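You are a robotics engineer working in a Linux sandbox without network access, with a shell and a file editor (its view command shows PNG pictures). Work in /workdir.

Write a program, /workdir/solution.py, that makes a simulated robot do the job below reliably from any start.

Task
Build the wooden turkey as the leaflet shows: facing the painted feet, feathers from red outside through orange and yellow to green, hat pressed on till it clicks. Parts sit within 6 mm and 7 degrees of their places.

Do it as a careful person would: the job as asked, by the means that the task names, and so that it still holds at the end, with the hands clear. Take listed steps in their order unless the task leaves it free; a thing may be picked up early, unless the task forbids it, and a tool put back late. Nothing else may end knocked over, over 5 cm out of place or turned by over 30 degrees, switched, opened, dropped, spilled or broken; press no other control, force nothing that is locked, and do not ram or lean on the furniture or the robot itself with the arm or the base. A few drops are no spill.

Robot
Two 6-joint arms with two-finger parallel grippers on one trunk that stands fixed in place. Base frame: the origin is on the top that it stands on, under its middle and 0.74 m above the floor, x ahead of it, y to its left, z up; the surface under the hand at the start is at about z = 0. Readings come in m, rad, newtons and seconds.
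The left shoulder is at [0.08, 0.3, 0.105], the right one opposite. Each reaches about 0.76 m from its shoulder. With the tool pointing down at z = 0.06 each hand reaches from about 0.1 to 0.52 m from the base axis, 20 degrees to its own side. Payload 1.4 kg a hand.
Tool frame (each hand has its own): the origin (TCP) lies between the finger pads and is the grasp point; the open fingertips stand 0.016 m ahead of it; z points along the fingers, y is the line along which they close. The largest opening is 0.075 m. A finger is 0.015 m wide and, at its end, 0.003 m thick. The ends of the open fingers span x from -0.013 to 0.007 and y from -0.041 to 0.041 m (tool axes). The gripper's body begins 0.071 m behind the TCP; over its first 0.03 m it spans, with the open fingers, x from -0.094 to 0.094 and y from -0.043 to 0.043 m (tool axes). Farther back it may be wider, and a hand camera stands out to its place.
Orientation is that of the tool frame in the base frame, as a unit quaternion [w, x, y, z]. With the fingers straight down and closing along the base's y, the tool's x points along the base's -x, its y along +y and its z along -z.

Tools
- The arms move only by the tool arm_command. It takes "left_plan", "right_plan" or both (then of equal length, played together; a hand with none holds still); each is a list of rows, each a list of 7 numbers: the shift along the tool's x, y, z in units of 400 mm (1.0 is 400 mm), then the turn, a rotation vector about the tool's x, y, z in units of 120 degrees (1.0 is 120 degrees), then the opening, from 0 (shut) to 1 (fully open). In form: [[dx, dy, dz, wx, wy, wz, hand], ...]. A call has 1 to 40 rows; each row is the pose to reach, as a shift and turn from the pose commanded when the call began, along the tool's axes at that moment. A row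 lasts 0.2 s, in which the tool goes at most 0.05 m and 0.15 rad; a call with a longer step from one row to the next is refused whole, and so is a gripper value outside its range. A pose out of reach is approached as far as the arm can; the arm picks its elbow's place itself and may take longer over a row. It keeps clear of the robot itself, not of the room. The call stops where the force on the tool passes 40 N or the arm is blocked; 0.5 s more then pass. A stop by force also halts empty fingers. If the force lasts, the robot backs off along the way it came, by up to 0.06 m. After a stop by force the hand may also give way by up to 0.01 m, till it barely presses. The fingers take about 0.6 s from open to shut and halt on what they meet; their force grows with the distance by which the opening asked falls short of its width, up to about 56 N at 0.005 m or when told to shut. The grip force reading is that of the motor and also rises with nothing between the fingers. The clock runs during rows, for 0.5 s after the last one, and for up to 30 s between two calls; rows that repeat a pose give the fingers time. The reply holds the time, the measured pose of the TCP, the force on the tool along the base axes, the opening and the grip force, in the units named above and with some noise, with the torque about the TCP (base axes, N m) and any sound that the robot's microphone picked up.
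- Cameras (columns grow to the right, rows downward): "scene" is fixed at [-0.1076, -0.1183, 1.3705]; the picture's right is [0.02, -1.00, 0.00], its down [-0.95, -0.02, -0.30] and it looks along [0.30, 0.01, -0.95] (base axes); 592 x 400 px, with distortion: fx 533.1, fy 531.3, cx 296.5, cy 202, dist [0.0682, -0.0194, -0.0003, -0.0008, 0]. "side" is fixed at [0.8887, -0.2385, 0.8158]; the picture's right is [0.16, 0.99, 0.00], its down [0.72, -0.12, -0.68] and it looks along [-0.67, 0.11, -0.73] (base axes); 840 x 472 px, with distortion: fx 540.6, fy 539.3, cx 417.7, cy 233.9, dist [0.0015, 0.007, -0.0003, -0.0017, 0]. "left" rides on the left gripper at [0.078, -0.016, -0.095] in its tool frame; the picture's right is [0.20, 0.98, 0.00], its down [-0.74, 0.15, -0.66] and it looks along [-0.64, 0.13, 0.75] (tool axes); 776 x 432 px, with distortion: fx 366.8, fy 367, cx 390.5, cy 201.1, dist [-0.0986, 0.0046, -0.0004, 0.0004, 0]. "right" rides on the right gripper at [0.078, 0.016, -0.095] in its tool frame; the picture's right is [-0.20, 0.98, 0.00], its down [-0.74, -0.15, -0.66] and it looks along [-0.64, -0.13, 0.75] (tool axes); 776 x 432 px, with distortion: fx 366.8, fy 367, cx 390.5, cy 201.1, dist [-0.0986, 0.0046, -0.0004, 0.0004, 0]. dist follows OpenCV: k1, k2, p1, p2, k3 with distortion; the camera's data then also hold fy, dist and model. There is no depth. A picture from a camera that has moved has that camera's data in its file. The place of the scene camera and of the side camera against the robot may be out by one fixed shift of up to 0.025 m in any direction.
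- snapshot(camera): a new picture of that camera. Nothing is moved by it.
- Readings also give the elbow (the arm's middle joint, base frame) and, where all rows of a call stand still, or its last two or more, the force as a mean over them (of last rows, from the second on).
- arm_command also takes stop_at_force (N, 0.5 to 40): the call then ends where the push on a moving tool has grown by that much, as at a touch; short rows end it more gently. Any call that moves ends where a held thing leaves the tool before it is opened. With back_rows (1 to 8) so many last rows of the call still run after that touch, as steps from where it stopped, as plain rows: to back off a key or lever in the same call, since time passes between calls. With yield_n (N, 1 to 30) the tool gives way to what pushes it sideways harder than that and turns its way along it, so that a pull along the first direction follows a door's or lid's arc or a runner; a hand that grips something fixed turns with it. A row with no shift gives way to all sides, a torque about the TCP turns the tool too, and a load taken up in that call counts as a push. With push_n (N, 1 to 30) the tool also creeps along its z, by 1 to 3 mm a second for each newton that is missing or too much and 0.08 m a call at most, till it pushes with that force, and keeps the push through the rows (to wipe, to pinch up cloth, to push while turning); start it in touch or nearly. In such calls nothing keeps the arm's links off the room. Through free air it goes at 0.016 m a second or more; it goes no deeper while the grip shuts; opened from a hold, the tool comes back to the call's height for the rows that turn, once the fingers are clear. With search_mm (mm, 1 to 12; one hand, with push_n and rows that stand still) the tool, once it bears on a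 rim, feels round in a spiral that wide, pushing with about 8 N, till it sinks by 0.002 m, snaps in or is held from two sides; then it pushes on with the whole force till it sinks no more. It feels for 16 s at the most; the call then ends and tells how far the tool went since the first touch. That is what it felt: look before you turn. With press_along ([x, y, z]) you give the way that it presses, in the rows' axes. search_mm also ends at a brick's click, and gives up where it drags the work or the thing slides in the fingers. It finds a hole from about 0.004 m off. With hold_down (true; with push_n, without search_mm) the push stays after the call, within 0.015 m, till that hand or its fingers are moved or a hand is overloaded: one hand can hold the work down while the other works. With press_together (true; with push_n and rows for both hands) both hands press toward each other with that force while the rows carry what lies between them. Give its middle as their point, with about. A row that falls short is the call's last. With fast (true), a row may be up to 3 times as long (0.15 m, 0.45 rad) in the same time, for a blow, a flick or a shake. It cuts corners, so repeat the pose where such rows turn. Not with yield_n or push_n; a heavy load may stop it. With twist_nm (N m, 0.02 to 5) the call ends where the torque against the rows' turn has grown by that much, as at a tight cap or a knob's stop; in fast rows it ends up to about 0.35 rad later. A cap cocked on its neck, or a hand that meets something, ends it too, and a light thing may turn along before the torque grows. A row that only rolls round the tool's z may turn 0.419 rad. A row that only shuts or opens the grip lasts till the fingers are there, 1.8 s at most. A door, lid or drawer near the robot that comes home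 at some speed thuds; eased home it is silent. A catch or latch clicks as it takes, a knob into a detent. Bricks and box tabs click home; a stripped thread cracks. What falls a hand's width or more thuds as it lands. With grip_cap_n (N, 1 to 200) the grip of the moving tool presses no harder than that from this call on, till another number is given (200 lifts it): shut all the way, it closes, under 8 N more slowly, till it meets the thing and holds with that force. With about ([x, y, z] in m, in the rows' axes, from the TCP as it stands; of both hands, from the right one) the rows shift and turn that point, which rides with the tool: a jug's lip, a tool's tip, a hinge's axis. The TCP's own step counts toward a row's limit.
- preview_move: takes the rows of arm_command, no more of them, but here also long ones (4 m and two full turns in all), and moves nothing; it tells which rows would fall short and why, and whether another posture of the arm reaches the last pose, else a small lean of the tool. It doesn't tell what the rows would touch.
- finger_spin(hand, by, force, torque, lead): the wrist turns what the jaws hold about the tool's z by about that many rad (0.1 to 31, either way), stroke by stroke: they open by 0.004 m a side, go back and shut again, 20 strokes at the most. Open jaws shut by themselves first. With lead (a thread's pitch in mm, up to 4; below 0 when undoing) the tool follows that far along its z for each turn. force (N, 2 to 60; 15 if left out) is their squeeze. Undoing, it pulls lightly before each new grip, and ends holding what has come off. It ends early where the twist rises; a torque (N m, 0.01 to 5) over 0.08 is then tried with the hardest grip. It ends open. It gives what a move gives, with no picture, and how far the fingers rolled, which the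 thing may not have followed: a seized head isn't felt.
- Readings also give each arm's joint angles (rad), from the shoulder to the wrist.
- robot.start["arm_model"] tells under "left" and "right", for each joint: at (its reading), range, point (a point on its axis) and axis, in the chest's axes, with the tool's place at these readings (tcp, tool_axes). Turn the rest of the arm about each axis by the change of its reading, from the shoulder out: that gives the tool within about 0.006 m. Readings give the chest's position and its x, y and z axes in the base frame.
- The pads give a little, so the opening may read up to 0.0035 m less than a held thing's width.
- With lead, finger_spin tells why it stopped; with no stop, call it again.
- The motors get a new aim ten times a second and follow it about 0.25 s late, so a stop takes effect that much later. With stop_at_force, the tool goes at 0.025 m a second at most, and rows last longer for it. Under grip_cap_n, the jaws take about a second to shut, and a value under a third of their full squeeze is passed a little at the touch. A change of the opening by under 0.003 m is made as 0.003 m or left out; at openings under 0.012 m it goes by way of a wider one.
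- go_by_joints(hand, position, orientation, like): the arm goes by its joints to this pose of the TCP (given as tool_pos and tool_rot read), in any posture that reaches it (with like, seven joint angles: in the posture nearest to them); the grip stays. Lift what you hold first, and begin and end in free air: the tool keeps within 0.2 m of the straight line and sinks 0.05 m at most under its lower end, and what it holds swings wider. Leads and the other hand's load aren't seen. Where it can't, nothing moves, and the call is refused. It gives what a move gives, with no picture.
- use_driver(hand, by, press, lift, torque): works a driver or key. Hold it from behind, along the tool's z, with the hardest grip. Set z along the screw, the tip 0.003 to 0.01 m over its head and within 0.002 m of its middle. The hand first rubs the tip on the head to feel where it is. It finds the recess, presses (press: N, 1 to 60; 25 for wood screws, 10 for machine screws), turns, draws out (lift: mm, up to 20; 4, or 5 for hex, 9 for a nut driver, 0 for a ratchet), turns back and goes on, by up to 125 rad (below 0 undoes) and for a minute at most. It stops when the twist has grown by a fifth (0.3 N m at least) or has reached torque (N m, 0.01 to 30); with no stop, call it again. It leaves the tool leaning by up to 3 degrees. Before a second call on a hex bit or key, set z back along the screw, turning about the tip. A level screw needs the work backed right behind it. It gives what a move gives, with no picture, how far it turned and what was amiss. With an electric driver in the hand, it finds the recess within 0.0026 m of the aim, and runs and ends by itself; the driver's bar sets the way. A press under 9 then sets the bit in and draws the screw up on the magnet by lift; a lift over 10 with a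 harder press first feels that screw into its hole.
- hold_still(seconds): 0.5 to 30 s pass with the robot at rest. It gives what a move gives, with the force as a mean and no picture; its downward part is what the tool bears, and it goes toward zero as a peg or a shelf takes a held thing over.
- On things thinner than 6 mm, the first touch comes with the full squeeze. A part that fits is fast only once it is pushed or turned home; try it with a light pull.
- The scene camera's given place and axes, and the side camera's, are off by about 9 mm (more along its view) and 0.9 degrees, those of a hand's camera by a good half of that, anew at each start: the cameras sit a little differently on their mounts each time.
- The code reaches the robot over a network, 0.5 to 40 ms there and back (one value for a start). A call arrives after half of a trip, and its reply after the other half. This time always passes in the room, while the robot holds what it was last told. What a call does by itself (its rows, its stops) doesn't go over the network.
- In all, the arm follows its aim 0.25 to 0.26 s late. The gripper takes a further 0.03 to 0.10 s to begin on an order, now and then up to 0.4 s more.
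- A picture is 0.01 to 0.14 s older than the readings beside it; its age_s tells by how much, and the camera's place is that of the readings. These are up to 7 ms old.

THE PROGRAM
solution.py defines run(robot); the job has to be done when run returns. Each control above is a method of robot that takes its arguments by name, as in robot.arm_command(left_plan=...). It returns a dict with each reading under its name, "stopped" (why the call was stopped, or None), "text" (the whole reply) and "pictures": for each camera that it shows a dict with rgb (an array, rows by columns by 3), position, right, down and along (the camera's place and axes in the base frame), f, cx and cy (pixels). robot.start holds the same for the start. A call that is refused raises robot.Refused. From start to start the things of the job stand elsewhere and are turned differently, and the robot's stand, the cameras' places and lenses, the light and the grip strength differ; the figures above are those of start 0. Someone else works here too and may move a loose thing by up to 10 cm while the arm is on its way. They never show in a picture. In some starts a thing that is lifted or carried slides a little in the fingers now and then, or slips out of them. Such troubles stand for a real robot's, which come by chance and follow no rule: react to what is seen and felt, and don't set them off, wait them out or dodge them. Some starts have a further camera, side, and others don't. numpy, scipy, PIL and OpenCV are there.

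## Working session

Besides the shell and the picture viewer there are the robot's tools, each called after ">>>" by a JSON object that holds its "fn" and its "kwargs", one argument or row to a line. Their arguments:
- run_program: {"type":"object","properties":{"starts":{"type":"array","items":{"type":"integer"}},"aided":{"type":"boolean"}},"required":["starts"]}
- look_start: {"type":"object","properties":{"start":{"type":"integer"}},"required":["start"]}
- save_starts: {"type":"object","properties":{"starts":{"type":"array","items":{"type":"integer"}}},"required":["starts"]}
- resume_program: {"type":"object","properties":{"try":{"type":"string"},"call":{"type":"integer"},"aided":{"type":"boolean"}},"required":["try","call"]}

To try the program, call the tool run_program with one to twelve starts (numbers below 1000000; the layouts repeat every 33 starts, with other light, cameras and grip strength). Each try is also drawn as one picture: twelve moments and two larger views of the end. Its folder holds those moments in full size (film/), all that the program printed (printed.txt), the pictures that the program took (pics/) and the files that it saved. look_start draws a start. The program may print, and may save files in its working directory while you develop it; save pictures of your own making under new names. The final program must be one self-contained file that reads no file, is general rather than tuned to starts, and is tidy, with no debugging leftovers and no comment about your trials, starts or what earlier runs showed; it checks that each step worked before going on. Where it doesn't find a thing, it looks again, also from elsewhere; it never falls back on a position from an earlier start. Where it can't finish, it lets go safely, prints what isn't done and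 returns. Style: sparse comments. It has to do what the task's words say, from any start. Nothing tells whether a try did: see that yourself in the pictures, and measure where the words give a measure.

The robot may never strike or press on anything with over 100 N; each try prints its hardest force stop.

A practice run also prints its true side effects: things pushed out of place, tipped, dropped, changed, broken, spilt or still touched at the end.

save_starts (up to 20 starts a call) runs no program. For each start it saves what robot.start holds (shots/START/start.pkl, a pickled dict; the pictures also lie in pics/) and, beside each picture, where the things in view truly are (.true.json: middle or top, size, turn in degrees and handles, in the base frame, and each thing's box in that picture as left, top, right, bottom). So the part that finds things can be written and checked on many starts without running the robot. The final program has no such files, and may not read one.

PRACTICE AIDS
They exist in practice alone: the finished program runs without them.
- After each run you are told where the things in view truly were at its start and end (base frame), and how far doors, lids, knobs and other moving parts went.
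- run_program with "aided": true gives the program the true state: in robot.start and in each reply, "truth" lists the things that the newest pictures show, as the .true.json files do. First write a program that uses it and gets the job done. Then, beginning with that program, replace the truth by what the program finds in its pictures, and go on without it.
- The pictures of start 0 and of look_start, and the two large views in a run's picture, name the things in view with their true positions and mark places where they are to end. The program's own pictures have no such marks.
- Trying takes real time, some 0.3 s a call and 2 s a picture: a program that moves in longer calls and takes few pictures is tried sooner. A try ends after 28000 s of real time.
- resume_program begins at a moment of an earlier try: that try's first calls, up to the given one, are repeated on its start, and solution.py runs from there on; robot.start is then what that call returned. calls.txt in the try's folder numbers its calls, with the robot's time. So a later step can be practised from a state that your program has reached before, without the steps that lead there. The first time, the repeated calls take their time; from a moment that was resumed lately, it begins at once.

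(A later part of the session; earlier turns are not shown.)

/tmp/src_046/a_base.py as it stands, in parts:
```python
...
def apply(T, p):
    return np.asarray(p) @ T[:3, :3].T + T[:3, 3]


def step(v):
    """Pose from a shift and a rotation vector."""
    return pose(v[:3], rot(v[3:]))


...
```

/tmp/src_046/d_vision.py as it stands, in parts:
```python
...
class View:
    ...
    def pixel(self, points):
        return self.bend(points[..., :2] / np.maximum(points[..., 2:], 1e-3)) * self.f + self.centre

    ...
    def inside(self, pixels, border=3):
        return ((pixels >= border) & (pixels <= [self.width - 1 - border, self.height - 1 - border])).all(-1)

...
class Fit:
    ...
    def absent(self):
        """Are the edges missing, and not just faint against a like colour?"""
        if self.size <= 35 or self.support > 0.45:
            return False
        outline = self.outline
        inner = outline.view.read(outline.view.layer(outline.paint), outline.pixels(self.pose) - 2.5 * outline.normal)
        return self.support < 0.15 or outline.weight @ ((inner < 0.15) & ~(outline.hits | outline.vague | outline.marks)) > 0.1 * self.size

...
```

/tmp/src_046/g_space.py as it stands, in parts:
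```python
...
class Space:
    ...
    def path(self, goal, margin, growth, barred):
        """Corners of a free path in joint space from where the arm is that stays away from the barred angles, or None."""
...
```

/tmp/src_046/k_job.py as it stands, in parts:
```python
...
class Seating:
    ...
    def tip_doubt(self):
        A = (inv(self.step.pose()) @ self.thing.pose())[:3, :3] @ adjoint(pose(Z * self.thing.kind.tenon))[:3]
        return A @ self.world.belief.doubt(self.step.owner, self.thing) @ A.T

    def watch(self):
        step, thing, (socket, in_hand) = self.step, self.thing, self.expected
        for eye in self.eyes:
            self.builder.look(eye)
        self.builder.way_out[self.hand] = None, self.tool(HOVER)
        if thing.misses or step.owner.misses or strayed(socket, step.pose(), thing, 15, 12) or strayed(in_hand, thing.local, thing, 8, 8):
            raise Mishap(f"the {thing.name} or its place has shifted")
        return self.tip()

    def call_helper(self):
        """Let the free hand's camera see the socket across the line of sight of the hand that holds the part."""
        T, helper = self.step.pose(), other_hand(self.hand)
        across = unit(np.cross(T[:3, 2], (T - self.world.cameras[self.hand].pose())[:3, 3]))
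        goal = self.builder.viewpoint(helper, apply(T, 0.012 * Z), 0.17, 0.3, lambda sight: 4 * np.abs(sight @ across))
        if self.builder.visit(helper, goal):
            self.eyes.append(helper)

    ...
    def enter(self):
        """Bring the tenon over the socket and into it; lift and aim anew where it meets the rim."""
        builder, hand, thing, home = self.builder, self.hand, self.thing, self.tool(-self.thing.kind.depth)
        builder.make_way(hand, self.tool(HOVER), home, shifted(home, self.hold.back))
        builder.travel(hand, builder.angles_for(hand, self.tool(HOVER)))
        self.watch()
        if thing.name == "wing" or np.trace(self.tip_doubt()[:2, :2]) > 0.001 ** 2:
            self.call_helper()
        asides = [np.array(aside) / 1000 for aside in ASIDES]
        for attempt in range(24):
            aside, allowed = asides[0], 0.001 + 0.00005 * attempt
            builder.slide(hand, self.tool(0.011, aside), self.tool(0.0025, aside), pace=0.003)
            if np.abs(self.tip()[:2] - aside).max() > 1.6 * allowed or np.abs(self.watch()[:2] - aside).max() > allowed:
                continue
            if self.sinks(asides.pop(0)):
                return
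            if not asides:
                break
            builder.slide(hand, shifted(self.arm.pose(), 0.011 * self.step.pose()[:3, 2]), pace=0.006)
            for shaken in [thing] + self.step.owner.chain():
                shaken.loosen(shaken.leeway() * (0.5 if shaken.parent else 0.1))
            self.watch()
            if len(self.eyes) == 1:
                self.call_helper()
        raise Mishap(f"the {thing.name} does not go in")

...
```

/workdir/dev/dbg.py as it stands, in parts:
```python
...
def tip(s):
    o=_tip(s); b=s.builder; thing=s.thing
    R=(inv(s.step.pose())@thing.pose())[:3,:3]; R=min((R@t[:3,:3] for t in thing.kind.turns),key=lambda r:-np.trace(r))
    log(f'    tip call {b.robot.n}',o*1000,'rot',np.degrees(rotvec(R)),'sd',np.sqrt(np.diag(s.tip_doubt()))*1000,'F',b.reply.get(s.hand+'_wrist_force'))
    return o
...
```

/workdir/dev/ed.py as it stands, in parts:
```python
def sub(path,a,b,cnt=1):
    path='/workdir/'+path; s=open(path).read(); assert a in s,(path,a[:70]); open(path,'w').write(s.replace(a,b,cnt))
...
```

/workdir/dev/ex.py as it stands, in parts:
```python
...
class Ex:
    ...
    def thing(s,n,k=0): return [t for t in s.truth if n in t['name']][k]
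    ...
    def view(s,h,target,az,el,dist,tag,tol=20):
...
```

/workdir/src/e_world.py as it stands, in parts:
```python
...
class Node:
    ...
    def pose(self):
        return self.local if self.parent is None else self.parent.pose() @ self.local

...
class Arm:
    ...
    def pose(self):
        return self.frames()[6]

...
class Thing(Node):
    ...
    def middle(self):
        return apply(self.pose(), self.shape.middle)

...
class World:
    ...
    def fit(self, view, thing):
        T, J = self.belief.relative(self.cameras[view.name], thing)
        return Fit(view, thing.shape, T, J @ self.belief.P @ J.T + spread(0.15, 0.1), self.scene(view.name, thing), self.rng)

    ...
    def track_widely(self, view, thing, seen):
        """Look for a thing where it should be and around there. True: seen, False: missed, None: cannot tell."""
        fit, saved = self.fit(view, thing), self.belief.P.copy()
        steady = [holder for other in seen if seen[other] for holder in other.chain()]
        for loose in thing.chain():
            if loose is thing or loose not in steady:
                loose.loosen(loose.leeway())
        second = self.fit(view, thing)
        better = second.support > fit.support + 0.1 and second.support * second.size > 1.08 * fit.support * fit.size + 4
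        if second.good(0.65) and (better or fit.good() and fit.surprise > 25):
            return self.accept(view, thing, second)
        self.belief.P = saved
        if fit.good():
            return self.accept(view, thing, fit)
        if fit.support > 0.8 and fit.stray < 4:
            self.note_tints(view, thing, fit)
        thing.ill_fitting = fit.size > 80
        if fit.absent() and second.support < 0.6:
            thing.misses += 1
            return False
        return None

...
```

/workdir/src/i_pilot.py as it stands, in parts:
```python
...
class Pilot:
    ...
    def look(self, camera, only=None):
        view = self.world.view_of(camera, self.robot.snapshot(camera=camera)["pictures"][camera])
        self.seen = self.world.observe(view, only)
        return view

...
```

View /tmp/m.jpg

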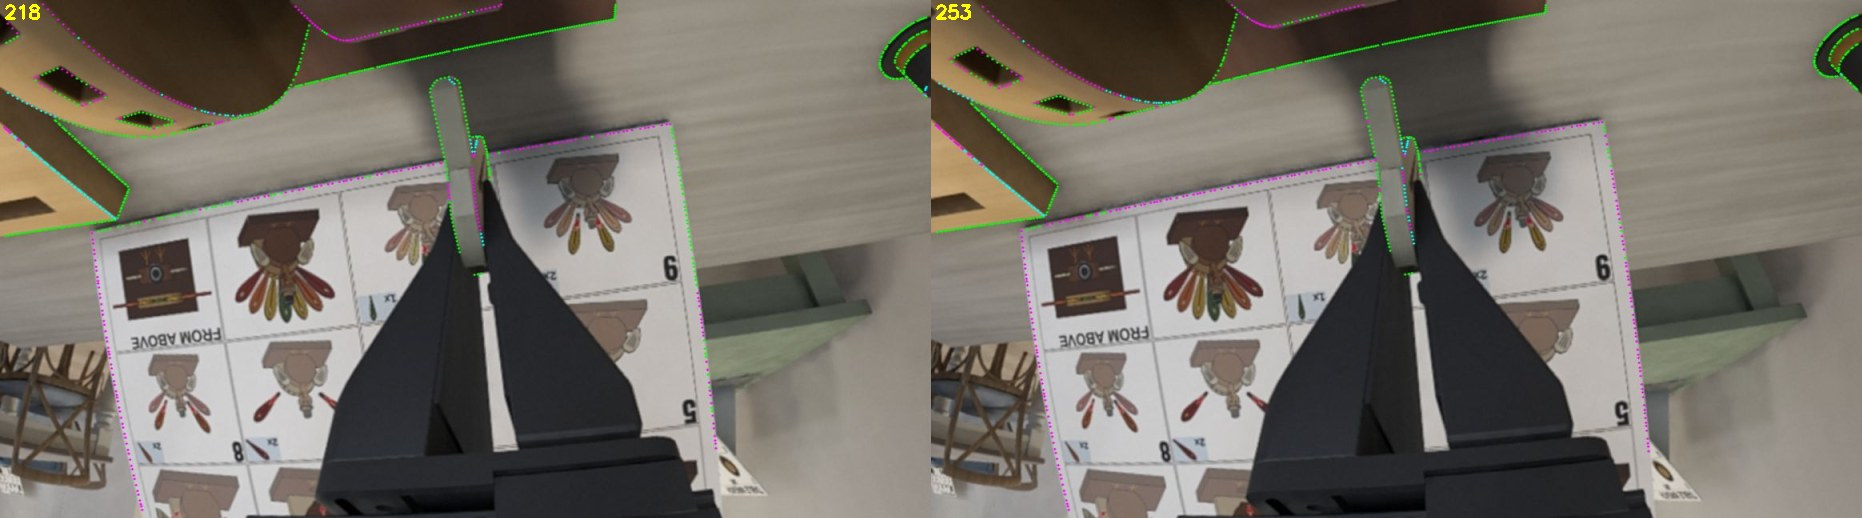

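```bash
cd /workdir; sed -n '/^class View/,/^class Outline/p' src/d_vision.py | grep -n "def pixel" -A14; python3 - <<'E'
import sys; sys.path.insert(0,'dev')
from ed import *
sub('src/e_world.py','''        if fit.absent() and second.support < 0.6:
''','''        central = view.inside(view.pixel(apply(inv(self.cameras[view.name].pose()), thing.middle()[None])))[0]
        if fit.absent() and second.support < 0.6 and (central or thing.parent not in steady):
''')
sub('src/k_job.py','''    def watch(self):
        step, thing, (socket, in_hand) = self.step, self.thing, self.expected
        for eye in self.eyes:
''','''    def watch(self, first=0):
        step, thing, (socket, in_hand) = self.step, self.thing, self.expected
        for eye in self.eyes[first:]:
''')
sub('src/k_job.py','''        self.watch()
        if thing.name == "wing" or np.trace(self.tip_doubt()[:2, :2]) > 0.001 ** 2:
            self.call_helper()
''','''        builder.look(hand)
        if thing.name == "wing" or self.step.owner.misses or np.trace(self.tip_doubt()[:2, :2]) > 0.001 ** 2:
            self.call_helper()
        self.watch(first=1)
''')
E
grep -v "fingers [lr]" runs/047_start124/log.txt | grep -B7 -A6 -m1 "MISHAP" | cut -c1-220;  grep -v "fingers [lr]" runs/047_start122/log.txt | grep -B3 -A6 -m1 "MISHAP" | cut -c1-220
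```

```text
40:    def pixel(self, points):
41-        return self.bend(points[..., :2] / np.maximum(points[..., 2:], 1e-3)) * self.f + self.centre
42-
43-    def ray(self, pixels):
44-        goal = (np.asarray(pixels, float) - self.centre) / self.f
45-        xy = goal.copy()
46-        for _ in range(14):
47-            xy += goal - self.bend(xy)
48-        return np.concatenate([xy, np.ones(xy.shape[:-1] + (1,))], -1)
49-
50-    def inside(self, pixels, border=3):
51-        return ((pixels >= border) & (pixels <= [self.width - 1 - border, self.height - 1 - border])).all(-1)
52-
53-    @staticmethod
54-    def read(image, pixels):
 > confirm call 154 []
 > confirm call 154 []
 > confirm call 154 []
 > pick call 154 wing [ 328.2 -139.7   32.2] left at [ 4.  0. 21.] z[ 7.  0. -7.] w6 open36 cost0.2 
  look 157 left  [3 seen]
  look 160 left wing?(51/47,110,s1,x1)(51/47,110,s1,x1)(38/37,87,s4,x6) [2 seen]
  look 163 left wing-(44/35,108,s1,x0)(44/35,108,s1,x0)(46/37,106,s4,x15) [2 seen]
!!! MISHAP call 163 the wing is not as it was thought to be
 > recover call 163 [('wing', 1, True)]
  look 166 left  [3 seen]
  look 167 right  [0 seen]
=== step 3 wing call 167 t=183.3 real 236
 > confirm call 167 []
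 > confirm call 167 []
 > confirm call 284 []
 > pick call 284 hat [ 135.2 -352.6   14.5] right at [ 0.  0. 25.] z[-6.  0. -8.] w28 open36 cost2.8 
  look 289 right stand?(50/50,178,s2,x4)(51/51,178,s3,x2)(49/49,179,s14,x1) hat-(9/5,146,s2,x6)(10/6,144,s3,x3)(14/9,138,s13,x2) [0 seen]
!!! MISHAP call 289 the hat is not as it was thought to be
 > recover call 289 [('hat', 1, True)]
  look 292 left  [0 seen]
  look 293 right stand?(57/56,178,s3,x2)(59/59,178,s4,x2)(60/59,179,s15,x1) hat-(6/2,145,s3,x3)(7/2,145,s3,x2)(14/9,138,s13,x2) [0 seen]
 > overview call 293 
  look 298 scene  [15 seen]
  look 299 side wing?(91/82,11,s1,x1)(91/82,11,s1,x1)(91/91,11,s1,x1) [5 seen]
```

```bash
cd /workdir/dev; OMP_NUM_THREADS=1 OPENBLAS_NUM_THREADS=1 python3 sim.py 6; cd ..; dev/stub
```

```text
 6 (0.36,-0.16, 128) ta bo wi wi>> he ha re re or or ye ye gr  31s sweep 59
```

>>> {"fn": "run_program", "kwargs": {
  "starts": [118,127,129,132,133,134,135,136,137,139]
}}

```text
start 118: the program ran to its end; ended at 1200 s after 993 calls; force stops 0; side effects: none; picture: runs/048_start118/film.png
truly, at the start (base frame, m): turkey stand middle [0.179, 0.024, 0.013], turned 112.0 degrees; tail block middle [0.446, -0.23, 0.069], turned -90.0 degrees; turkey body middle [0.496, -0.056, 0.053], turned 19.0 degrees; turkey wing middle [0.295, -0.215, 0.032], turned 90.0 degrees; turkey wing middle [0.295, -0.324, 0.032], turned -90.0 degrees; turkey head middle [0.625, -0.24, 0.009], turned 31.0 degrees; red feather middle [0.351, 0.283, 0.076], turned -64.0 degrees; orange feather middle [0.396, 0.396, 0.076], turned -64.0 degrees; yellow feather middle [0.468, 0.25, 0.076], turned -64.0 degrees; green feather middle [0.327, 0.332, 0.076], turned -64.0 degrees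; yellow feather middle [0.42, 0.347, 0.076], turned -64.0 degrees; orange feather middle [0.375, 0.235, 0.076], turned -64.0 degrees; red feather middle [0.444, 0.299, 0.076], turned -64.0 degrees; turkey hat middle [0.331, 0.515, 0.015], turned 97.0 degrees; parts holder middle [0.37, -0.27, 0.013], turned -90.0 degrees; feather holder middle [0.389, 0.302, 0.011], turned -64.0 degrees
truly, at the end (base frame, m): turkey stand middle [0.179, 0.024, 0.013], turned 112.0 degrees; tail block middle [0.137, 0.007, 0.069], turned -68.0 degrees; turkey body middle [0.193, 0.03, 0.065], turned 112.0 degrees; turkey wing middle [0.17, 0.085, 0.079], turned 112.0 degrees; turkey wing middle [0.216, -0.026, 0.079], turned -68.0 degrees; turkey head middle [0.197, 0.031, 0.148], turned 113.0 degrees; red feather middle [0.173, -0.074, 0.137], turned -68.0 degrees; orange feather middle [0.114, 0.066, 0.158], turned 112.0 degrees; yellow feather middle [0.125, 0.039, 0.172], turned -68.0 degrees; green feather middle [0.137, 0.006, 0.177], turned -68.0 degrees; yellow feather middle [0.151, -0.025, 0.172], turned -68.0 degrees; orange feather middle [0.161, -0.052, 0.158], turned -68.0 degrees; red feather middle [0.106, 0.089, 0.137], turned 112.0 degrees; turkey hat middle [0.193, 0.03, 0.205], turned -56.0 degrees; feather holder middle [0.389, 0.302, 0.011], turned -64.0 degrees; parts holder middle [0.37, -0.27, 0.013], turned -90.0 degrees
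orange: the orange does not go in
The turkey is built.

start 127: the program ran to its end; ended at 883 s after 765 calls; force stops 0; side effects: none; picture: runs/048_start127/film.png
truly, at the start (base frame, m): turkey stand middle [0.325, -0.18, 0.013], turned -178.0 degrees; tail block middle [0.461, -0.475, 0.069], turned -95.0 degrees; turkey body middle [0.166, -0.481, 0.053], turned -47.0 degrees; turkey wing middle [0.313, -0.448, 0.032], turned 85.0 degrees; turkey wing middle [0.304, -0.557, 0.032], turned -95.0 degrees; turkey head middle [0.203, -0.627, 0.009], turned -94.0 degrees; red feather middle [0.245, 0.137, 0.076], turned -94.0 degrees; orange feather middle [0.34, 0.212, 0.076], turned -94.0 degrees; yellow feather middle [0.329, 0.051, 0.076], turned -94.0 degrees; green feather middle [0.248, 0.191, 0.076], turned -94.0 degrees; yellow feather middle [0.336, 0.158, 0.076], turned -94.0 degrees; orange feather middle [0.241, 0.084, 0.076], turned -94.0 degrees; red feather middle [0.333, 0.105, 0.076], turned -94.0 degrees; turkey hat middle [0.48, 0.095, 0.015], turned 80.0 degrees; turkey leaflet middle [0.614, -0.257, 0.133], turned -89.0 degrees; feather holder middle [0.287, 0.135, 0.011], turned -94.0 degrees
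truly, at the end (base frame, m): turkey stand middle [0.325, -0.18, 0.013], turned -178.0 degrees; tail block middle [0.326, -0.225, 0.069], turned 2.0 degrees; turkey body middle [0.324, -0.165, 0.065], turned 2.0 degrees; turkey wing middle [0.264, -0.167, 0.079], turned -178.0 degrees; turkey wing middle [0.385, -0.164, 0.079], turned 2.0 degrees; turkey head middle [0.324, -0.16, 0.148], turned -179.0 degrees; red feather middle [0.414, -0.222, 0.137], turned -178.0 degrees; orange feather middle [0.263, -0.227, 0.158], turned -178.0 degrees; yellow feather middle [0.361, -0.225, 0.172], turned -178.0 degrees; green feather middle [0.326, -0.225, 0.177], turned -178.0 degrees; yellow feather middle [0.292, -0.227, 0.172], turned -178.0 degrees; orange feather middle [0.39, -0.223, 0.158], turned -178.0 degrees; red feather middle [0.238, -0.229, 0.137], turned -178.0 degrees; turkey hat middle [0.324, -0.165, 0.205], turned 22.0 degrees; feather holder middle [0.287, 0.135, 0.011], turned -94.0 degrees
The turkey is built.

start 129: the program ran to its end; ended at 974 s after 922 calls; force stops 0; side effects: none; picture: runs/048_start129/film.png
truly, at the start (base frame, m): turkey stand middle [0.233, 0.039, 0.013], turned 22.0 degrees; tail block middle [0.35, -0.32, 0.069], turned -122.0 degrees; turkey body middle [0.167, -0.224, 0.053], turned -136.0 degrees; turkey wing middle [0.23, -0.228, 0.032], turned 58.0 degrees; turkey wing middle [0.173, -0.321, 0.032], turned -122.0 degrees; turkey head middle [0.56, -0.333, 0.009], turned -155.0 degrees; red feather middle [0.364, 0.29, 0.076], turned -94.0 degrees; orange feather middle [0.46, 0.364, 0.076], turned -94.0 degrees; yellow feather middle [0.448, 0.202, 0.076], turned -94.0 degrees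; green feather middle [0.368, 0.343, 0.076], turned -94.0 degrees; yellow feather middle [0.456, 0.31, 0.076], turned -94.0 degrees; orange feather middle [0.36, 0.236, 0.076], turned -94.0 degrees; red feather middle [0.449, 0.261, 0.076], turned -94.0 degrees; turkey hat middle [0.213, 0.325, 0.015], turned -177.0 degrees; feather holder middle [0.406, 0.287, 0.011], turned -94.0 degrees; parts holder middle [0.265, -0.314, 0.013], turned -122.0 degrees
truly, at the end (base frame, m): turkey stand middle [0.233, 0.039, 0.013], turned 22.0 degrees; tail block middle [0.216, 0.081, 0.069], turned -158.0 degrees; turkey body middle [0.239, 0.026, 0.065], turned 23.0 degrees; turkey wing middle [0.294, 0.049, 0.079], turned 23.0 degrees; turkey wing middle [0.183, 0.002, 0.079], turned -157.0 degrees; turkey head middle [0.24, 0.022, 0.148], turned 22.0 degrees; red feather middle [0.134, 0.048, 0.137], turned 22.0 degrees; orange feather middle [0.274, 0.108, 0.158], turned -158.0 degrees; yellow feather middle [0.247, 0.096, 0.172], turned -158.0 degrees; green feather middle [0.216, 0.081, 0.177], turned -157.0 degrees; yellow feather middle [0.183, 0.07, 0.172], turned -158.0 degrees; orange feather middle [0.158, 0.055, 0.158], turned -158.0 degrees; red feather middle [0.298, 0.114, 0.137], turned -158.0 degrees; turkey hat middle [0.239, 0.026, 0.205], turned 53.0 degrees; parts holder middle [0.265, -0.314, 0.013], turned -122.0 degrees; feather holder middle [0.407, 0.286, 0.011], turned -94.0 degrees
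head: the head is not as it was thought to be
green: the left arm was stopped: stopped in row 12 (left hand): the held thing left the tool; the commanded pose is now the measured one
The turkey is built.

start 132: the program ran to its end; ended at 1052 s after 830 calls; force stops 0; side effects: none; picture: runs/048_start132/film.png
truly, at the start (base frame, m): turkey stand middle [0.328, -0.109, 0.013], turned 173.0 degrees; tail block middle [0.464, -0.456, 0.069], turned -95.0 degrees; turkey body middle [0.202, -0.429, 0.053], turned 127.0 degrees; turkey wing middle [0.316, -0.429, 0.032], turned 85.0 degrees; turkey wing middle [0.306, -0.537, 0.032], turned -95.0 degrees; turkey head middle [0.15, -0.488, 0.009], turned 29.0 degrees; red feather middle [0.235, 0.199, 0.076], turned -117.0 degrees; orange feather middle [0.351, 0.231, 0.076], turned -117.0 degrees; yellow feather middle [0.279, 0.086, 0.076], turned -117.0 degrees; green feather middle [0.253, 0.244, 0.076], turned -117.0 degrees; yellow feather middle [0.327, 0.183, 0.076], turned -117.0 degrees; orange feather middle [0.21, 0.151, 0.076], turned -117.0 degrees; red feather middle [0.303, 0.134, 0.076], turned -117.0 degrees; turkey hat middle [0.17, -0.149, 0.015], turned 123.0 degrees; feather holder middle [0.272, 0.18, 0.011], turned -117.0 degrees; parts holder middle [0.386, -0.49, 0.013], turned -95.0 degrees
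truly, at the end (base frame, m): turkey stand middle [0.328, -0.109, 0.013], turned 173.0 degrees; tail block middle [0.322, -0.154, 0.069], turned -7.0 degrees; turkey body middle [0.33, -0.094, 0.065], turned 173.0 degrees; turkey wing middle [0.27, -0.087, 0.079], turned 173.0 degrees; turkey wing middle [0.39, -0.101, 0.079], turned -7.0 degrees; turkey head middle [0.33, -0.089, 0.148], turned 172.0 degrees; red feather middle [0.235, -0.142, 0.137], turned -7.0 degrees; orange feather middle [0.259, -0.143, 0.158], turned 173.0 degrees; yellow feather middle [0.356, -0.157, 0.172], turned 173.0 degrees; green feather middle [0.322, -0.154, 0.177], turned 173.0 degrees; yellow feather middle [0.287, -0.149, 0.172], turned 173.0 degrees; orange feather middle [0.385, -0.161, 0.158], turned 173.0 degrees; red feather middle [0.409, -0.164, 0.137], turned 173.0 degrees; turkey hat middle [0.33, -0.094, 0.205], turned 68.0 degrees; feather holder middle [0.273, 0.181, 0.011], turned -117.0 degrees; parts holder middle [0.386, -0.49, 0.013], turned -95.0 degrees
body: the body does not go in
The turkey is built.

start 133: the program ran to its end; ended at 890 s after 759 calls; force stops 0; side effects: none; picture: runs/048_start133/film.png
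truly, at the start (base frame, m): turkey stand middle [0.401, -0.164, 0.013], turned -68.0 degrees; tail block middle [0.513, -0.422, 0.069], turned -92.0 degrees; turkey body middle [0.181, -0.414, 0.053], turned -77.0 degrees; turkey wing middle [0.364, -0.404, 0.032], turned 88.0 degrees; turkey wing middle [0.361, -0.513, 0.032], turned -92.0 degrees; turkey head middle [0.199, -0.618, 0.009], turned 40.0 degrees; red feather middle [0.239, 0.088, 0.076], turned -76.0 degrees; orange feather middle [0.307, 0.188, 0.076], turned -76.0 degrees; yellow feather middle [0.345, 0.031, 0.076], turned -76.0 degrees; green feather middle [0.226, 0.141, 0.076], turned -76.0 degrees; yellow feather middle [0.32, 0.136, 0.076], turned -76.0 degrees; orange feather middle [0.251, 0.036, 0.076], turned -76.0 degrees; red feather middle [0.332, 0.084, 0.076], turned -76.0 degrees; turkey hat middle [0.155, -0.222, 0.015], turned -73.0 degrees; parts holder middle [0.437, -0.46, 0.013], turned -92.0 degrees; feather holder middle [0.28, 0.098, 0.011], turned -76.0 degrees
truly, at the end (base frame, m): turkey stand middle [0.401, -0.164, 0.013], turned -68.0 degrees; tail block middle [0.443, -0.147, 0.069], turned -68.0 degrees; turkey body middle [0.387, -0.169, 0.065], turned 112.0 degrees; turkey wing middle [0.409, -0.226, 0.079], turned -68.0 degrees; turkey wing middle [0.364, -0.113, 0.079], turned 112.0 degrees; turkey head middle [0.382, -0.171, 0.148], turned -68.0 degrees; red feather middle [0.41, -0.066, 0.137], turned 112.0 degrees; orange feather middle [0.467, -0.207, 0.158], turned -68.0 degrees; yellow feather middle [0.455, -0.18, 0.172], turned -68.0 degrees; green feather middle [0.441, -0.149, 0.177], turned -68.0 degrees; yellow feather middle [0.43, -0.115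, 0.172], turned -68.0 degrees; orange feather middle [0.419, -0.088, 0.158], turned -68.0 degrees; red feather middle [0.476, -0.229, 0.137], turned -68.0 degrees; turkey hat middle [0.387, -0.17, 0.205], turned -120.0 degrees; feather holder middle [0.28, 0.098, 0.011], turned -76.0 degrees; parts holder middle [0.437, -0.46, 0.013], turned -92.0 degrees
The turkey is built.

start 134: the program ran to its end; ended at 995 s after 855 calls; force stops 0; side effects: none; picture: runs/048_start134/film.png
truly, at the start (base frame, m): turkey stand middle [0.367, -0.119, 0.013], turned 2.0 degrees; tail block middle [0.445, -0.331, 0.069], turned -90.0 degrees; turkey body middle [0.21, -0.353, 0.053], turned 57.0 degrees; turkey wing middle [0.295, -0.316, 0.032], turned 90.0 degrees; turkey wing middle [0.295, -0.425, 0.032], turned -90.0 degrees; turkey head middle [0.247, -0.545, 0.009], turned -109.0 degrees; red feather middle [0.346, 0.281, 0.076], turned -97.0 degrees; orange feather middle [0.446, 0.35, 0.076], turned -97.0 degrees; yellow feather middle [0.426, 0.189, 0.076], turned -97.0 degrees; green feather middle [0.353, 0.334, 0.076], turned -97.0 degrees; yellow feather middle [0.439, 0.296, 0.076], turned -97.0 degrees; orange feather middle [0.34, 0.227, 0.076], turned -97.0 degrees; red feather middle [0.432, 0.243, 0.076], turned -97.0 degrees; turkey hat middle [0.288, 0.04, 0.015], turned -156.0 degrees; feather holder middle [0.388, 0.275, 0.011], turned -97.0 degrees; parts holder middle [0.37, -0.37, 0.013], turned -90.0 degrees
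truly, at the end (base frame, m): turkey stand middle [0.367, -0.119, 0.013], turned 2.0 degrees; tail block middle [0.365, -0.074, 0.069], turned 1.0 degrees; turkey body middle [0.367, -0.134, 0.065], turned 2.0 degrees; turkey wing middle [0.427, -0.132, 0.079], turned 2.0 degrees; turkey wing middle [0.307, -0.136, 0.079], turned -178.0 degrees; turkey head middle [0.367, -0.14, 0.148], turned 2.0 degrees; red feather middle [0.453, -0.071, 0.137], turned -179.0 degrees; orange feather middle [0.429, -0.07, 0.158], turned -179.0 degrees; yellow feather middle [0.33, -0.073, 0.172], turned -179.0 degrees; green feather middle [0.365, -0.074, 0.177], turned -176.0 degrees; yellow feather middle [0.4, -0.072, 0.172], turned -179.0 degrees; orange feather middle [0.301, -0.073, 0.158], turned -179.0 degrees; red feather middle [0.277, -0.075, 0.137], turned -179.0 degrees; turkey hat middle [0.367, -0.135, 0.205], turned 162.0 degrees; parts holder middle [0.37, -0.37, 0.013], turned -90.0 degrees; feather holder middle [0.389, 0.275, 0.011], turned -97.0 degrees
The turkey is built.

start 135: the program ran to its end; ended at 896 s after 804 calls; force stops 0; side effects: none; picture: runs/048_start135/film.png
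truly, at the start (base frame, m): turkey stand middle [0.241, -0.159, 0.013], turned -87.0 degrees; tail block middle [0.494, -0.496, 0.069], turned -91.0 degrees; turkey body middle [0.255, -0.371, 0.053], turned 13.0 degrees; turkey wing middle [0.344, -0.48, 0.032], turned 89.0 degrees; turkey wing middle [0.343, -0.589, 0.032], turned -91.0 degrees; turkey head middle [0.108, -0.463, 0.009], turned 7.0 degrees; red feather middle [0.324, 0.114, 0.076], turned -102.0 degrees; orange feather middle [0.429, 0.174, 0.076], turned -102.0 degrees; yellow feather middle [0.396, 0.016, 0.076], turned -102.0 degrees; green feather middle [0.336, 0.167, 0.076], turned -102.0 degrees; yellow feather middle [0.418, 0.122, 0.076], turned -102.0 degrees; orange feather middle [0.313, 0.061, 0.076], turned -102.0 degrees; red feather middle [0.407, 0.069, 0.076], turned -102.0 degrees; turkey hat middle [0.407, -0.095, 0.015], turned -127.0 degrees; feather holder middle [0.366, 0.105, 0.011], turned -102.0 degrees; parts holder middle [0.418, -0.535, 0.013], turned -91.0 degrees
truly, at the end (base frame, m): turkey stand middle [0.241, -0.159, 0.013], turned -87.0 degrees; tail block middle [0.286, -0.158, 0.069], turned 93.0 degrees; turkey body middle [0.226, -0.16, 0.065], turned 93.0 degrees; turkey wing middle [0.223, -0.1, 0.079], turned 93.0 degrees; turkey wing middle [0.229, -0.22, 0.079], turned -87.0 degrees; turkey head middle [0.221, -0.16, 0.148], turned -87.0 degrees; red feather middle [0.28, -0.07, 0.137], turned -87.0 degrees; orange feather middle [0.287, -0.221, 0.158], turned -87.0 degrees; yellow feather middle [0.286, -0.192, 0.172], turned -87.0 degrees; green feather middle [0.284, -0.157, 0.177], turned -88.0 degrees; yellow feather middle [0.283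, -0.123, 0.172], turned -87.0 degrees; orange feather middle [0.281, -0.094, 0.158], turned -87.0 degrees; red feather middle [0.288, -0.246, 0.137], turned -87.0 degrees; turkey hat middle [0.226, -0.16, 0.205], turned 162.0 degrees; feather holder middle [0.366, 0.105, 0.011], turned -102.0 degrees
The turkey is built.

start 136: the program ran to its end; ended at 985 s after 820 calls; force stops 0; side effects: none; picture: runs/048_start136/film.png
truly, at the start (base frame, m): turkey stand middle [0.354, -0.206, 0.013], turned -15.0 degrees; tail block middle [0.459, -0.477, 0.069], turned -106.0 degrees; turkey body middle [0.181, -0.473, 0.018], turned -111.0 degrees; turkey wing middle [0.318, -0.422, 0.032], turned 74.0 degrees; turkey wing middle [0.289, -0.527, 0.032], turned -106.0 degrees; turkey head middle [0.361, -0.333, 0.013], turned 38.0 degrees; red feather middle [0.221, 0.167, 0.076], turned -106.0 degrees; orange feather middle [0.329, 0.221, 0.076], turned -106.0 degrees; yellow feather middle [0.286, 0.065, 0.076], turned -106.0 degrees; green feather middle [0.235, 0.219, 0.076], turned -106.0 degrees; yellow feather middle [0.315, 0.169, 0.076], turned -106.0 degrees; orange feather middle [0.207, 0.115, 0.076], turned -106.0 degrees; red feather middle [0.301, 0.117, 0.076], turned -106.0 degrees; turkey hat middle [0.462, -0.061, 0.015], turned -97.0 degrees; feather holder middle [0.262, 0.155, 0.011], turned -106.0 degrees; parts holder middle [0.376, -0.495, 0.013], turned -106.0 degrees
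truly, at the end (base frame, m): turkey stand middle [0.354, -0.206, 0.013], turned -15.0 degrees; tail block middle [0.366, -0.163, 0.069], turned -15.0 degrees; turkey body middle [0.351, -0.221, 0.065], turned 165.0 degrees; turkey wing middle [0.409, -0.236, 0.079], turned -15.0 degrees; turkey wing middle [0.293, -0.205, 0.079], turned 165.0 degrees; turkey head middle [0.349, -0.225, 0.148], turned -15.0 degrees; red feather middle [0.451, -0.185, 0.137], turned 165.0 degrees; orange feather middle [0.428, -0.178, 0.158], turned 165.0 degrees; yellow feather middle [0.333, -0.154, 0.172], turned 165.0 degrees; green feather middle [0.366, -0.165, 0.177], turned 165.0 degrees; yellow feather middle [0.4, -0.171, 0.172], turned 165.0 degrees; orange feather middle [0.305, -0.146, 0.158], turned 165.0 degrees; red feather middle [0.281, -0.14, 0.137], turned -15.0 degrees; turkey hat middle [0.351, -0.22, 0.205], turned -118.0 degrees; feather holder middle [0.262, 0.156, 0.011], turned -105.0 degrees
The turkey is built.

start 137: the program ran to its end; ended at 997 s after 868 calls; force stops 0; side effects: none; picture: runs/048_start137/film.png
truly, at the start (base frame, m): turkey stand middle [0.34, -0.224, 0.013], turned -177.0 degrees; tail block middle [0.37, -0.498, 0.069], turned -87.0 degrees; turkey body middle [0.103, -0.573, 0.053], turned 29.0 degrees; turkey wing middle [0.219, -0.491, 0.032], turned 93.0 degrees; turkey wing middle [0.225, -0.6, 0.032], turned -87.0 degrees; turkey head middle [0.284, -0.366, 0.009], turned 124.0 degrees; red feather middle [0.184, 0.093, 0.076], turned -91.0 degrees; orange feather middle [0.275, 0.173, 0.076], turned -91.0 degrees; yellow feather middle [0.273, 0.011, 0.076], turned -91.0 degrees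; green feather middle [0.184, 0.147, 0.076], turned -91.0 degrees; yellow feather middle [0.274, 0.119, 0.076], turned -91.0 degrees; orange feather middle [0.183, 0.039, 0.076], turned -91.0 degrees; red feather middle [0.273, 0.065, 0.076], turned -91.0 degrees; turkey hat middle [0.161, -0.184, 0.015], turned -105.0 degrees; turkey leaflet middle [0.576, -0.16, 0.133], turned -91.0 degrees; feather holder middle [0.226, 0.092, 0.011], turned -91.0 degrees
truly, at the end (base frame, m): turkey stand middle [0.34, -0.224, 0.013], turned -177.0 degrees; tail block middle [0.342, -0.269, 0.069], turned 3.0 degrees; turkey body middle [0.34, -0.209, 0.065], turned -177.0 degrees; turkey wing middle [0.279, -0.213, 0.079], turned -177.0 degrees; turkey wing middle [0.4, -0.206, 0.079], turned 3.0 degrees; turkey head middle [0.339, -0.204, 0.148], turned -177.0 degrees; red feather middle [0.43, -0.265, 0.137], turned -177.0 degrees; orange feather middle [0.278, -0.272, 0.158], turned -177.0 degrees; yellow feather middle [0.377, -0.267, 0.172], turned -177.0 degrees; green feather middle [0.342, -0.269, 0.177], turned -177.0 degrees; yellow feather middle [0.307, -0.271, 0.172], turned -177.0 degrees; orange feather middle [0.406, -0.266, 0.158], turned -177.0 degrees; red feather middle [0.254, -0.274, 0.137], turned -177.0 degrees; turkey hat middle [0.339, -0.209, 0.205], turned -84.0 degrees; feather holder middle [0.226, 0.093, 0.011], turned -91.0 degrees
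tail: the tail or its place has shifted
The turkey is built.

start 139: the program ran to its end; ended at 899 s after 804 calls; force stops 0; side effects: none; picture: runs/048_start139/film.png
truly, at the start (base frame, m): turkey stand middle [0.181, -0.003, 0.013], turned 116.0 degrees; tail block middle [0.47, -0.253, 0.069], turned -96.0 degrees; turkey body middle [0.186, -0.182, 0.053], turned -176.0 degrees; turkey wing middle [0.322, -0.224, 0.032], turned 84.0 degrees; turkey wing middle [0.312, -0.332, 0.032], turned -96.0 degrees; turkey head middle [0.468, -0.009, 0.009], turned -142.0 degrees; red feather middle [0.346, 0.357, 0.076], turned -82.0 degrees; orange feather middle [0.423, 0.45, 0.076], turned -82.0 degrees; yellow feather middle [0.446, 0.289, 0.076], turned -82.0 degrees; green feather middle [0.338, 0.41, 0.076], turned -82.0 degrees; yellow feather middle [0.431, 0.396, 0.076], turned -82.0 degrees; orange feather middle [0.353, 0.303, 0.076], turned -82.0 degrees; red feather middle [0.44, 0.347, 0.076], turned -81.0 degrees; turkey hat middle [0.186, 0.354, 0.015], turned -57.0 degrees; parts holder middle [0.391, -0.285, 0.013], turned -96.0 degrees; feather holder middle [0.387, 0.363, 0.011], turned -82.0 degrees
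truly, at the end (base frame, m): turkey stand middle [0.181, -0.003, 0.013], turned 116.0 degrees; tail block middle [0.14, -0.022, 0.069], turned -64.0 degrees; turkey body middle [0.194, 0.004, 0.065], turned -64.0 degrees; turkey wing middle [0.168, 0.059, 0.079], turned 116.0 degrees; turkey wing middle [0.22, -0.05, 0.079], turned -64.0 degrees; turkey head middle [0.199, 0.006, 0.148], turned 116.0 degrees; red feather middle [0.178, -0.102, 0.137], turned -64.0 degrees; orange feather middle [0.115, 0.036, 0.158], turned 116.0 degrees; yellow feather middle [0.125, 0.009, 0.172], turned -64.0 degrees; green feather middle [0.141, -0.022, 0.177], turned 116.0 degrees; yellow feather middle [0.156, -0.053, 0.172], turned -64.0 degrees; orange feather middle [0.168, -0.08, 0.158], turned -64.0 degrees; red feather middle [0.102, 0.057, 0.137], turned 116.0 degrees; turkey hat middle [0.194, 0.004, 0.205], turned 150.0 degrees; feather holder middle [0.388, 0.363, 0.011], turned -82.0 degrees; parts holder middle [0.391, -0.285, 0.013], turned -95.0 degrees
The turkey is built.
```

```bash
cd /workdir; rm -rf /tmp/src_048; cp -r src /tmp/src_048; dev/build /workdir/fallback_048.py; grep -c RESYNC runs/048*/log.txt | tr '\n' ' '; grep -h RESYNC runs/048*/log.txt | head -12; for r in 048_start132 048_start118; do echo "## $r"; grep -v "fingers [lr]" runs/$r/log.txt | grep -B90 -m1 "does not go in" | tac | sed '/> seat/q' | tac | grep -v "look" | cut -c1-110 | sed 's/    tip call//' | awk 'NR<=30'; done
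```

```text
/workdir/fallback_048.py 2801 lines
runs/048_start118/log.txt:17 runs/048_start127/log.txt:1 runs/048_start129/log.txt:0 runs/048_start132/log.txt:1 runs/048_start133/log.txt:0 runs/048_start134/log.txt:1 runs/048_start135/log.txt:0 runs/048_start136/log.txt:0 runs/048_start137/log.txt:3 runs/048_start139/log.txt:0   RESYNC left call 583 [-0.2 -7.2 42.8 -0.8 -2.4 -2.2]
  RESYNC left call 684 [ -4.   -5.9   5.6  -6.3   1.5 -77.5]
  RESYNC left call 687 [  1.6  -1.3  -1.5   3.7   3.3 -76.7]
  RESYNC left call 690 [ -5.9   0.3  -2.1  -6.4  -0.7 -77.2]
  RESYNC left call 693 [ -3.1  -3.4  -1.7   3.7   1.3 -77.6]
  RESYNC left call 696 [ -2.6  -3.2  -1.9   2.    0.9 -79.1]
  RESYNC left call 699 [ -0.9  -3.   -0.    2.2   1.3 -79.3]
  RESYNC left call 702 [ -0.8   1.9   2.5   0.4   0.1 -79.5]
  RESYNC left call 705 [ -1.6   0.4   0.   -3.3   1.  -79.7]
  RESYNC left call 708 [ -1.5  -1.1  -1.5  -1.8   0.5 -79.9]
  RESYNC left call 711 [ -3.4  -3.1   0.5  -6.5   0.3 -80. ]
  RESYNC left call 714 [ -3.3   1.5  -3.2  -4.7   0.9 -79.2]
## 048_start132
 > seat call 82 body right at [-0.6 -0.  66.7] z[ -0.   0. -10.] w36 open52 cost1.3
  SHIFT 85 body in hand [0.5 0.  6.5] 2deg
 85 [ 3.9 -4.   7.7] rot [-0.7  0.8 -0.4] sd [0.3 0.4 0.3] F [-3.1, -2.7, -3.7]
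 87 [ 0.7 -0.2  1. ] rot [-0.  -0.1  0. ] sd [0.6 0.6 0.5] F [0.3, -0.1, -0.2]
 88 [0.8 0.2 1.6] rot [-0.  -0.1  0.3] sd [0.3 0.4 0.3] F [0.3, -0.1, -0.2]
 90 [1.  0.4 0.1] rot [ 0.  -0.1  0.3] sd [0.4 0.4 0.3] F [3.2, 2.7, 6.2]
 94 [ 1.7  1.8 -0.6] rot [ 0.3 -0.2  0.1] sd [0.5 0.5 0.4] F [-3.0, -1.1, -0.9]
 98 [ 2.8  0.5 -0.5] rot [-0.2 -0.3 -0. ] sd [0.7 0.7 0.4] F [-3.3, -1.7, -0.3]
 101 [ 2.   1.3 10.9] rot [-0.1  1.3 -0.1] sd [0.4 0.4 0.3] F [-1.5, -0.3, -3.6]
 > helper_view call 101
 103 [2.  0.5 3. ] rot [ 0.1 -0.5 -0.2] sd [0.6 0.7 0.5] F [3.0, 1.5, -0.5]
 105 [1.  3.  4.1] rot [ 0.6 -0.2 -0.1] sd [0.7 0.7 0.5] F [1.8, 2.1, 0.6]
 107 [2.2 2.4 1.4] rot [ 0.5 -0.5 -0.2] sd [0.8 0.8 0.5] F [1.7, 1.1, -0.5]
 109 [1.9 2.4 3.6] rot [ 0.4 -0.4  0.2] sd [0.8 0.8 0.5] F [3.3, 2.2, -0.4]
 111 [1.9 2.4 1.2] rot [ 0.4 -0.4  0.1] sd [0.9 0.9 0.5] F [1.4, 1.1, 1.1]
 113 [1.1 1.7 2.6] rot [ 0.3 -0.2  0.1] sd [0.9 0.9 0.5] F [3.0, 1.5, -0.9]
 114 [1.7 1.8 2.4] rot [ 0.4 -0.4 -0.1] sd [0.3 0.3 0.3] F [3.0, 1.5, -0.9]
 116 [1.8 1.9 3.9] rot [ 0.4 -0.4 -0.1] sd [0.4 0.4 0.3] F [1.2, 0.5, -1.0]
 117 [1.7 1.8 4.2] rot [ 0.3 -0.4 -0.1] sd [0.2 0.3 0.2] F [1.2, 0.5, -1.0]
 119 [1.5 1.8 3.5] rot [ 0.3 -0.3 -0.1] sd [0.3 0.4 0.3] F [2.5, 0.7, -0.1]
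 120 [1.7 1.8 3.1] rot [ 0.3 -0.3 -0.1] sd [0.2 0.3 0.2] F [2.5, 0.7, -0.1]
 122 [1.3 1.3 3.8] rot [ 0.2 -0.3 -0.1] sd [0.3 0.3 0.2] F [1.3, 1.6, -0.5]
 123 [1.1 1.4 4. ] rot [ 0.2 -0.2 -0.1] sd [0.2 0.2 0.2] F [1.3, 1.6, -0.5]
 125 [1.7 2.  0.6] rot [-0.   0.1 -0.1] sd [0.6 0.5 0.4] F [3.3, 1.2, 5.0]
 129 [2.8 2.8 0.5] rot [ 0.3 -0.2 -0.2] sd [0.7 0.6 0.4] F [-2.1, -0.9, -0.6]
 133 [ 4.7  0.9 -1.8] rot [-0.1 -1.  -0.1] sd [0.8 0.8 0.5] F [-2.5, -1.6, -2.7]
 135 [ 3.2  0.1 -1.8] rot [-0.3 -0.3 -0.3] sd [0.9 0.8 0.5] F [3.6, 1.8, 5.8]
 139 [ 4.2  1.3 -2.2] rot [ 0.1 -0.4 -0.2] sd [0.9 0.8 0.5] F [-2.7, -0.8, 0.0]
 143 [ 4.1  1.3 -2. ] rot [ 0.  -0.5 -0.3] sd [1.  0.9 0.5] F [-4.2, -0.9, -0.5]
 146 [6.  1.6 9.5] rot [-0.  -0.8 -0. ] sd [0.4 0.4 0.3] F [0.0, -0.5, -3.2]
## 048_start118
 > seat call 596 orange left at [ 0.1 -0.6 88.7] z[ 0. -7. -7.] w33 open41 cost3.1
 601 [ 0.3  1.  14.4] rot [ 0.2 -0.2  0.1] sd [0.3 0.7 0.3] F [0.4, 1.2, 0.8]
 603 [-1.6 -0.8  3.3] rot [-0.   0.4 -0. ] sd [0.9 0.8 0.4] F [1.5, 0.8, 0.7]
 604 [-2.7 -0.5  3. ] rot [ 0.2  0.5 -0.3] sd [0.2 0.6 0.2] F [1.5, 0.8, 0.7]
 606 [-0.7  0.6  1.7] rot [ 0.  -0.   0.2] sd [0.7 0.7 0.3] F [0.9, -0.1, 1.7]
 607 [-1.   0.6  1.6] rot [ 0.1 -0.   0.1] sd [0.2 0.5 0.2] F [0.9, -0.1, 1.7]
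 609 [ 0.2  0.4 -0.9] rot [ 0.1 -0.1  0.1] sd [0.5 0.6 0.3] F [0.5, 2.1, 4.5]
 613 [-0.7  1.4 -1.1] rot [ 0.1  0.1 -0. ] sd [0.7 0.7 0.3] F [0.3, 1.0, -0.5]
 615 [-0.   4.2 -1.4] rot [0.8 0.1 0.1] sd [0.8 0.7 0.4] F [-1.2, 4.3, 5.4]
 619 [ 0.9  4.9 -2.7] rot [ 1.  -0.1  0.2] sd [0.8 0.8 0.4] F [-1.9, 3.3, 1.3]
 623 [-0.2  5.2 -2.1] rot [0.9 0.1 0.3] sd [1.  0.9 0.4] F [-1.1, 3.2, 1.1]
 626 [1.1 8.4 9.1] rot [ 0.6 -0.2 -0.5] sd [0.4 1.2 0.3] F [-1.5, -0.3, -1.2]
 > helper_view call 626
 630 [0.7 1.9 2.7] rot [ 0.2  0.  -0.2] sd [0.7 1.3 0.4] F [1.0, 1.2, 0.7]
 632 [2.4 2.1 2.4] rot [ 0.3 -0.5 -0.1] sd [0.8 1.3 0.4] F [0.5, 1.4, 1.2]
 634 [0.5 0.8 1.5] rot [ 0.  -0.3 -0. ] sd [0.9 1.3 0.5] F [1.7, 0.6, 1.3]
 636 [-0.1 -1.3  1.4] rot [-0.5 -0.2  0.9] sd [0.2 0.2 0.2] F [1.7, 0.6, 1.3]
 638 [3.2 0.8 1.2] rot [ 0.  -0.8  0.1] sd [0.7 0.5 0.3] F [1.1, 1.5, 0.9]
 640 [1.2 0.5 3.1] rot [-0.  -0.2 -0.2] sd [0.8 0.5 0.4] F [0.6, 0.7, 0.5]
 642 [0.2 0.4 3.1] rot [-0.   0.1 -0.1] sd [0.2 0.2 0.2] F [0.6, 0.7, 0.5]
 644 [ 1.2  0.5 -1.1] rot [-0.  -0.2  0.3] sd [0.7 0.4 0.3] F [1.6, 2.8, 4.6]
 646 [ 2.   2.  -1.6] rot [ 0.3 -0.4  0.4] sd [0.8 0.5 0.3] F [1.0, 3.9, 5.6]
 650 [ 1.5  4.2 -1.4] rot [ 0.8 -0.4  0.6] sd [0.9 0.7 0.4] F [-1.3, 3.7, 0.5]
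 654 [ 1.5  4.8 -1.4] rot [ 1.  -0.1  0.4] sd [1.  0.7 0.4] F [0.3, 3.0, 0.2]
 658 [3.5 7.8 9.8] rot [ 0.7 -0.2  0. ] sd [0.3 0.2 0.2] F [0.4, -0.6, -1.7]
 660 [0.4 2.5 3.5] rot [ 0.2 -0.3 -0. ] sd [0.6 0.4 0.3] F [1.2, 0.7, 0.4]
 662 [-0.6  0.6  3.3] rot [-0.1 -0.  -0.1] sd [0.2 0.2 0.2] F [1.2, 0.7, 0.4]
 664 [ 0.3  2.7 -1. ] rot [ 0.1 -0.1  0.4] sd [0.8 0.5 0.3] F [1.0, 2.2, 5.0]
 668 [-0.5  2.8 -1.1] rot [ 0.3 -0.2  0.5] sd [1.  0.7 0.4] F [1.3, 2.1, 0.8]
 670 [ 0.4  6.2 -1.1] rot [0.8 0.1 0.2] sd [1.  0.7 0.4] F [1.4, 2.9, 6.2]
```

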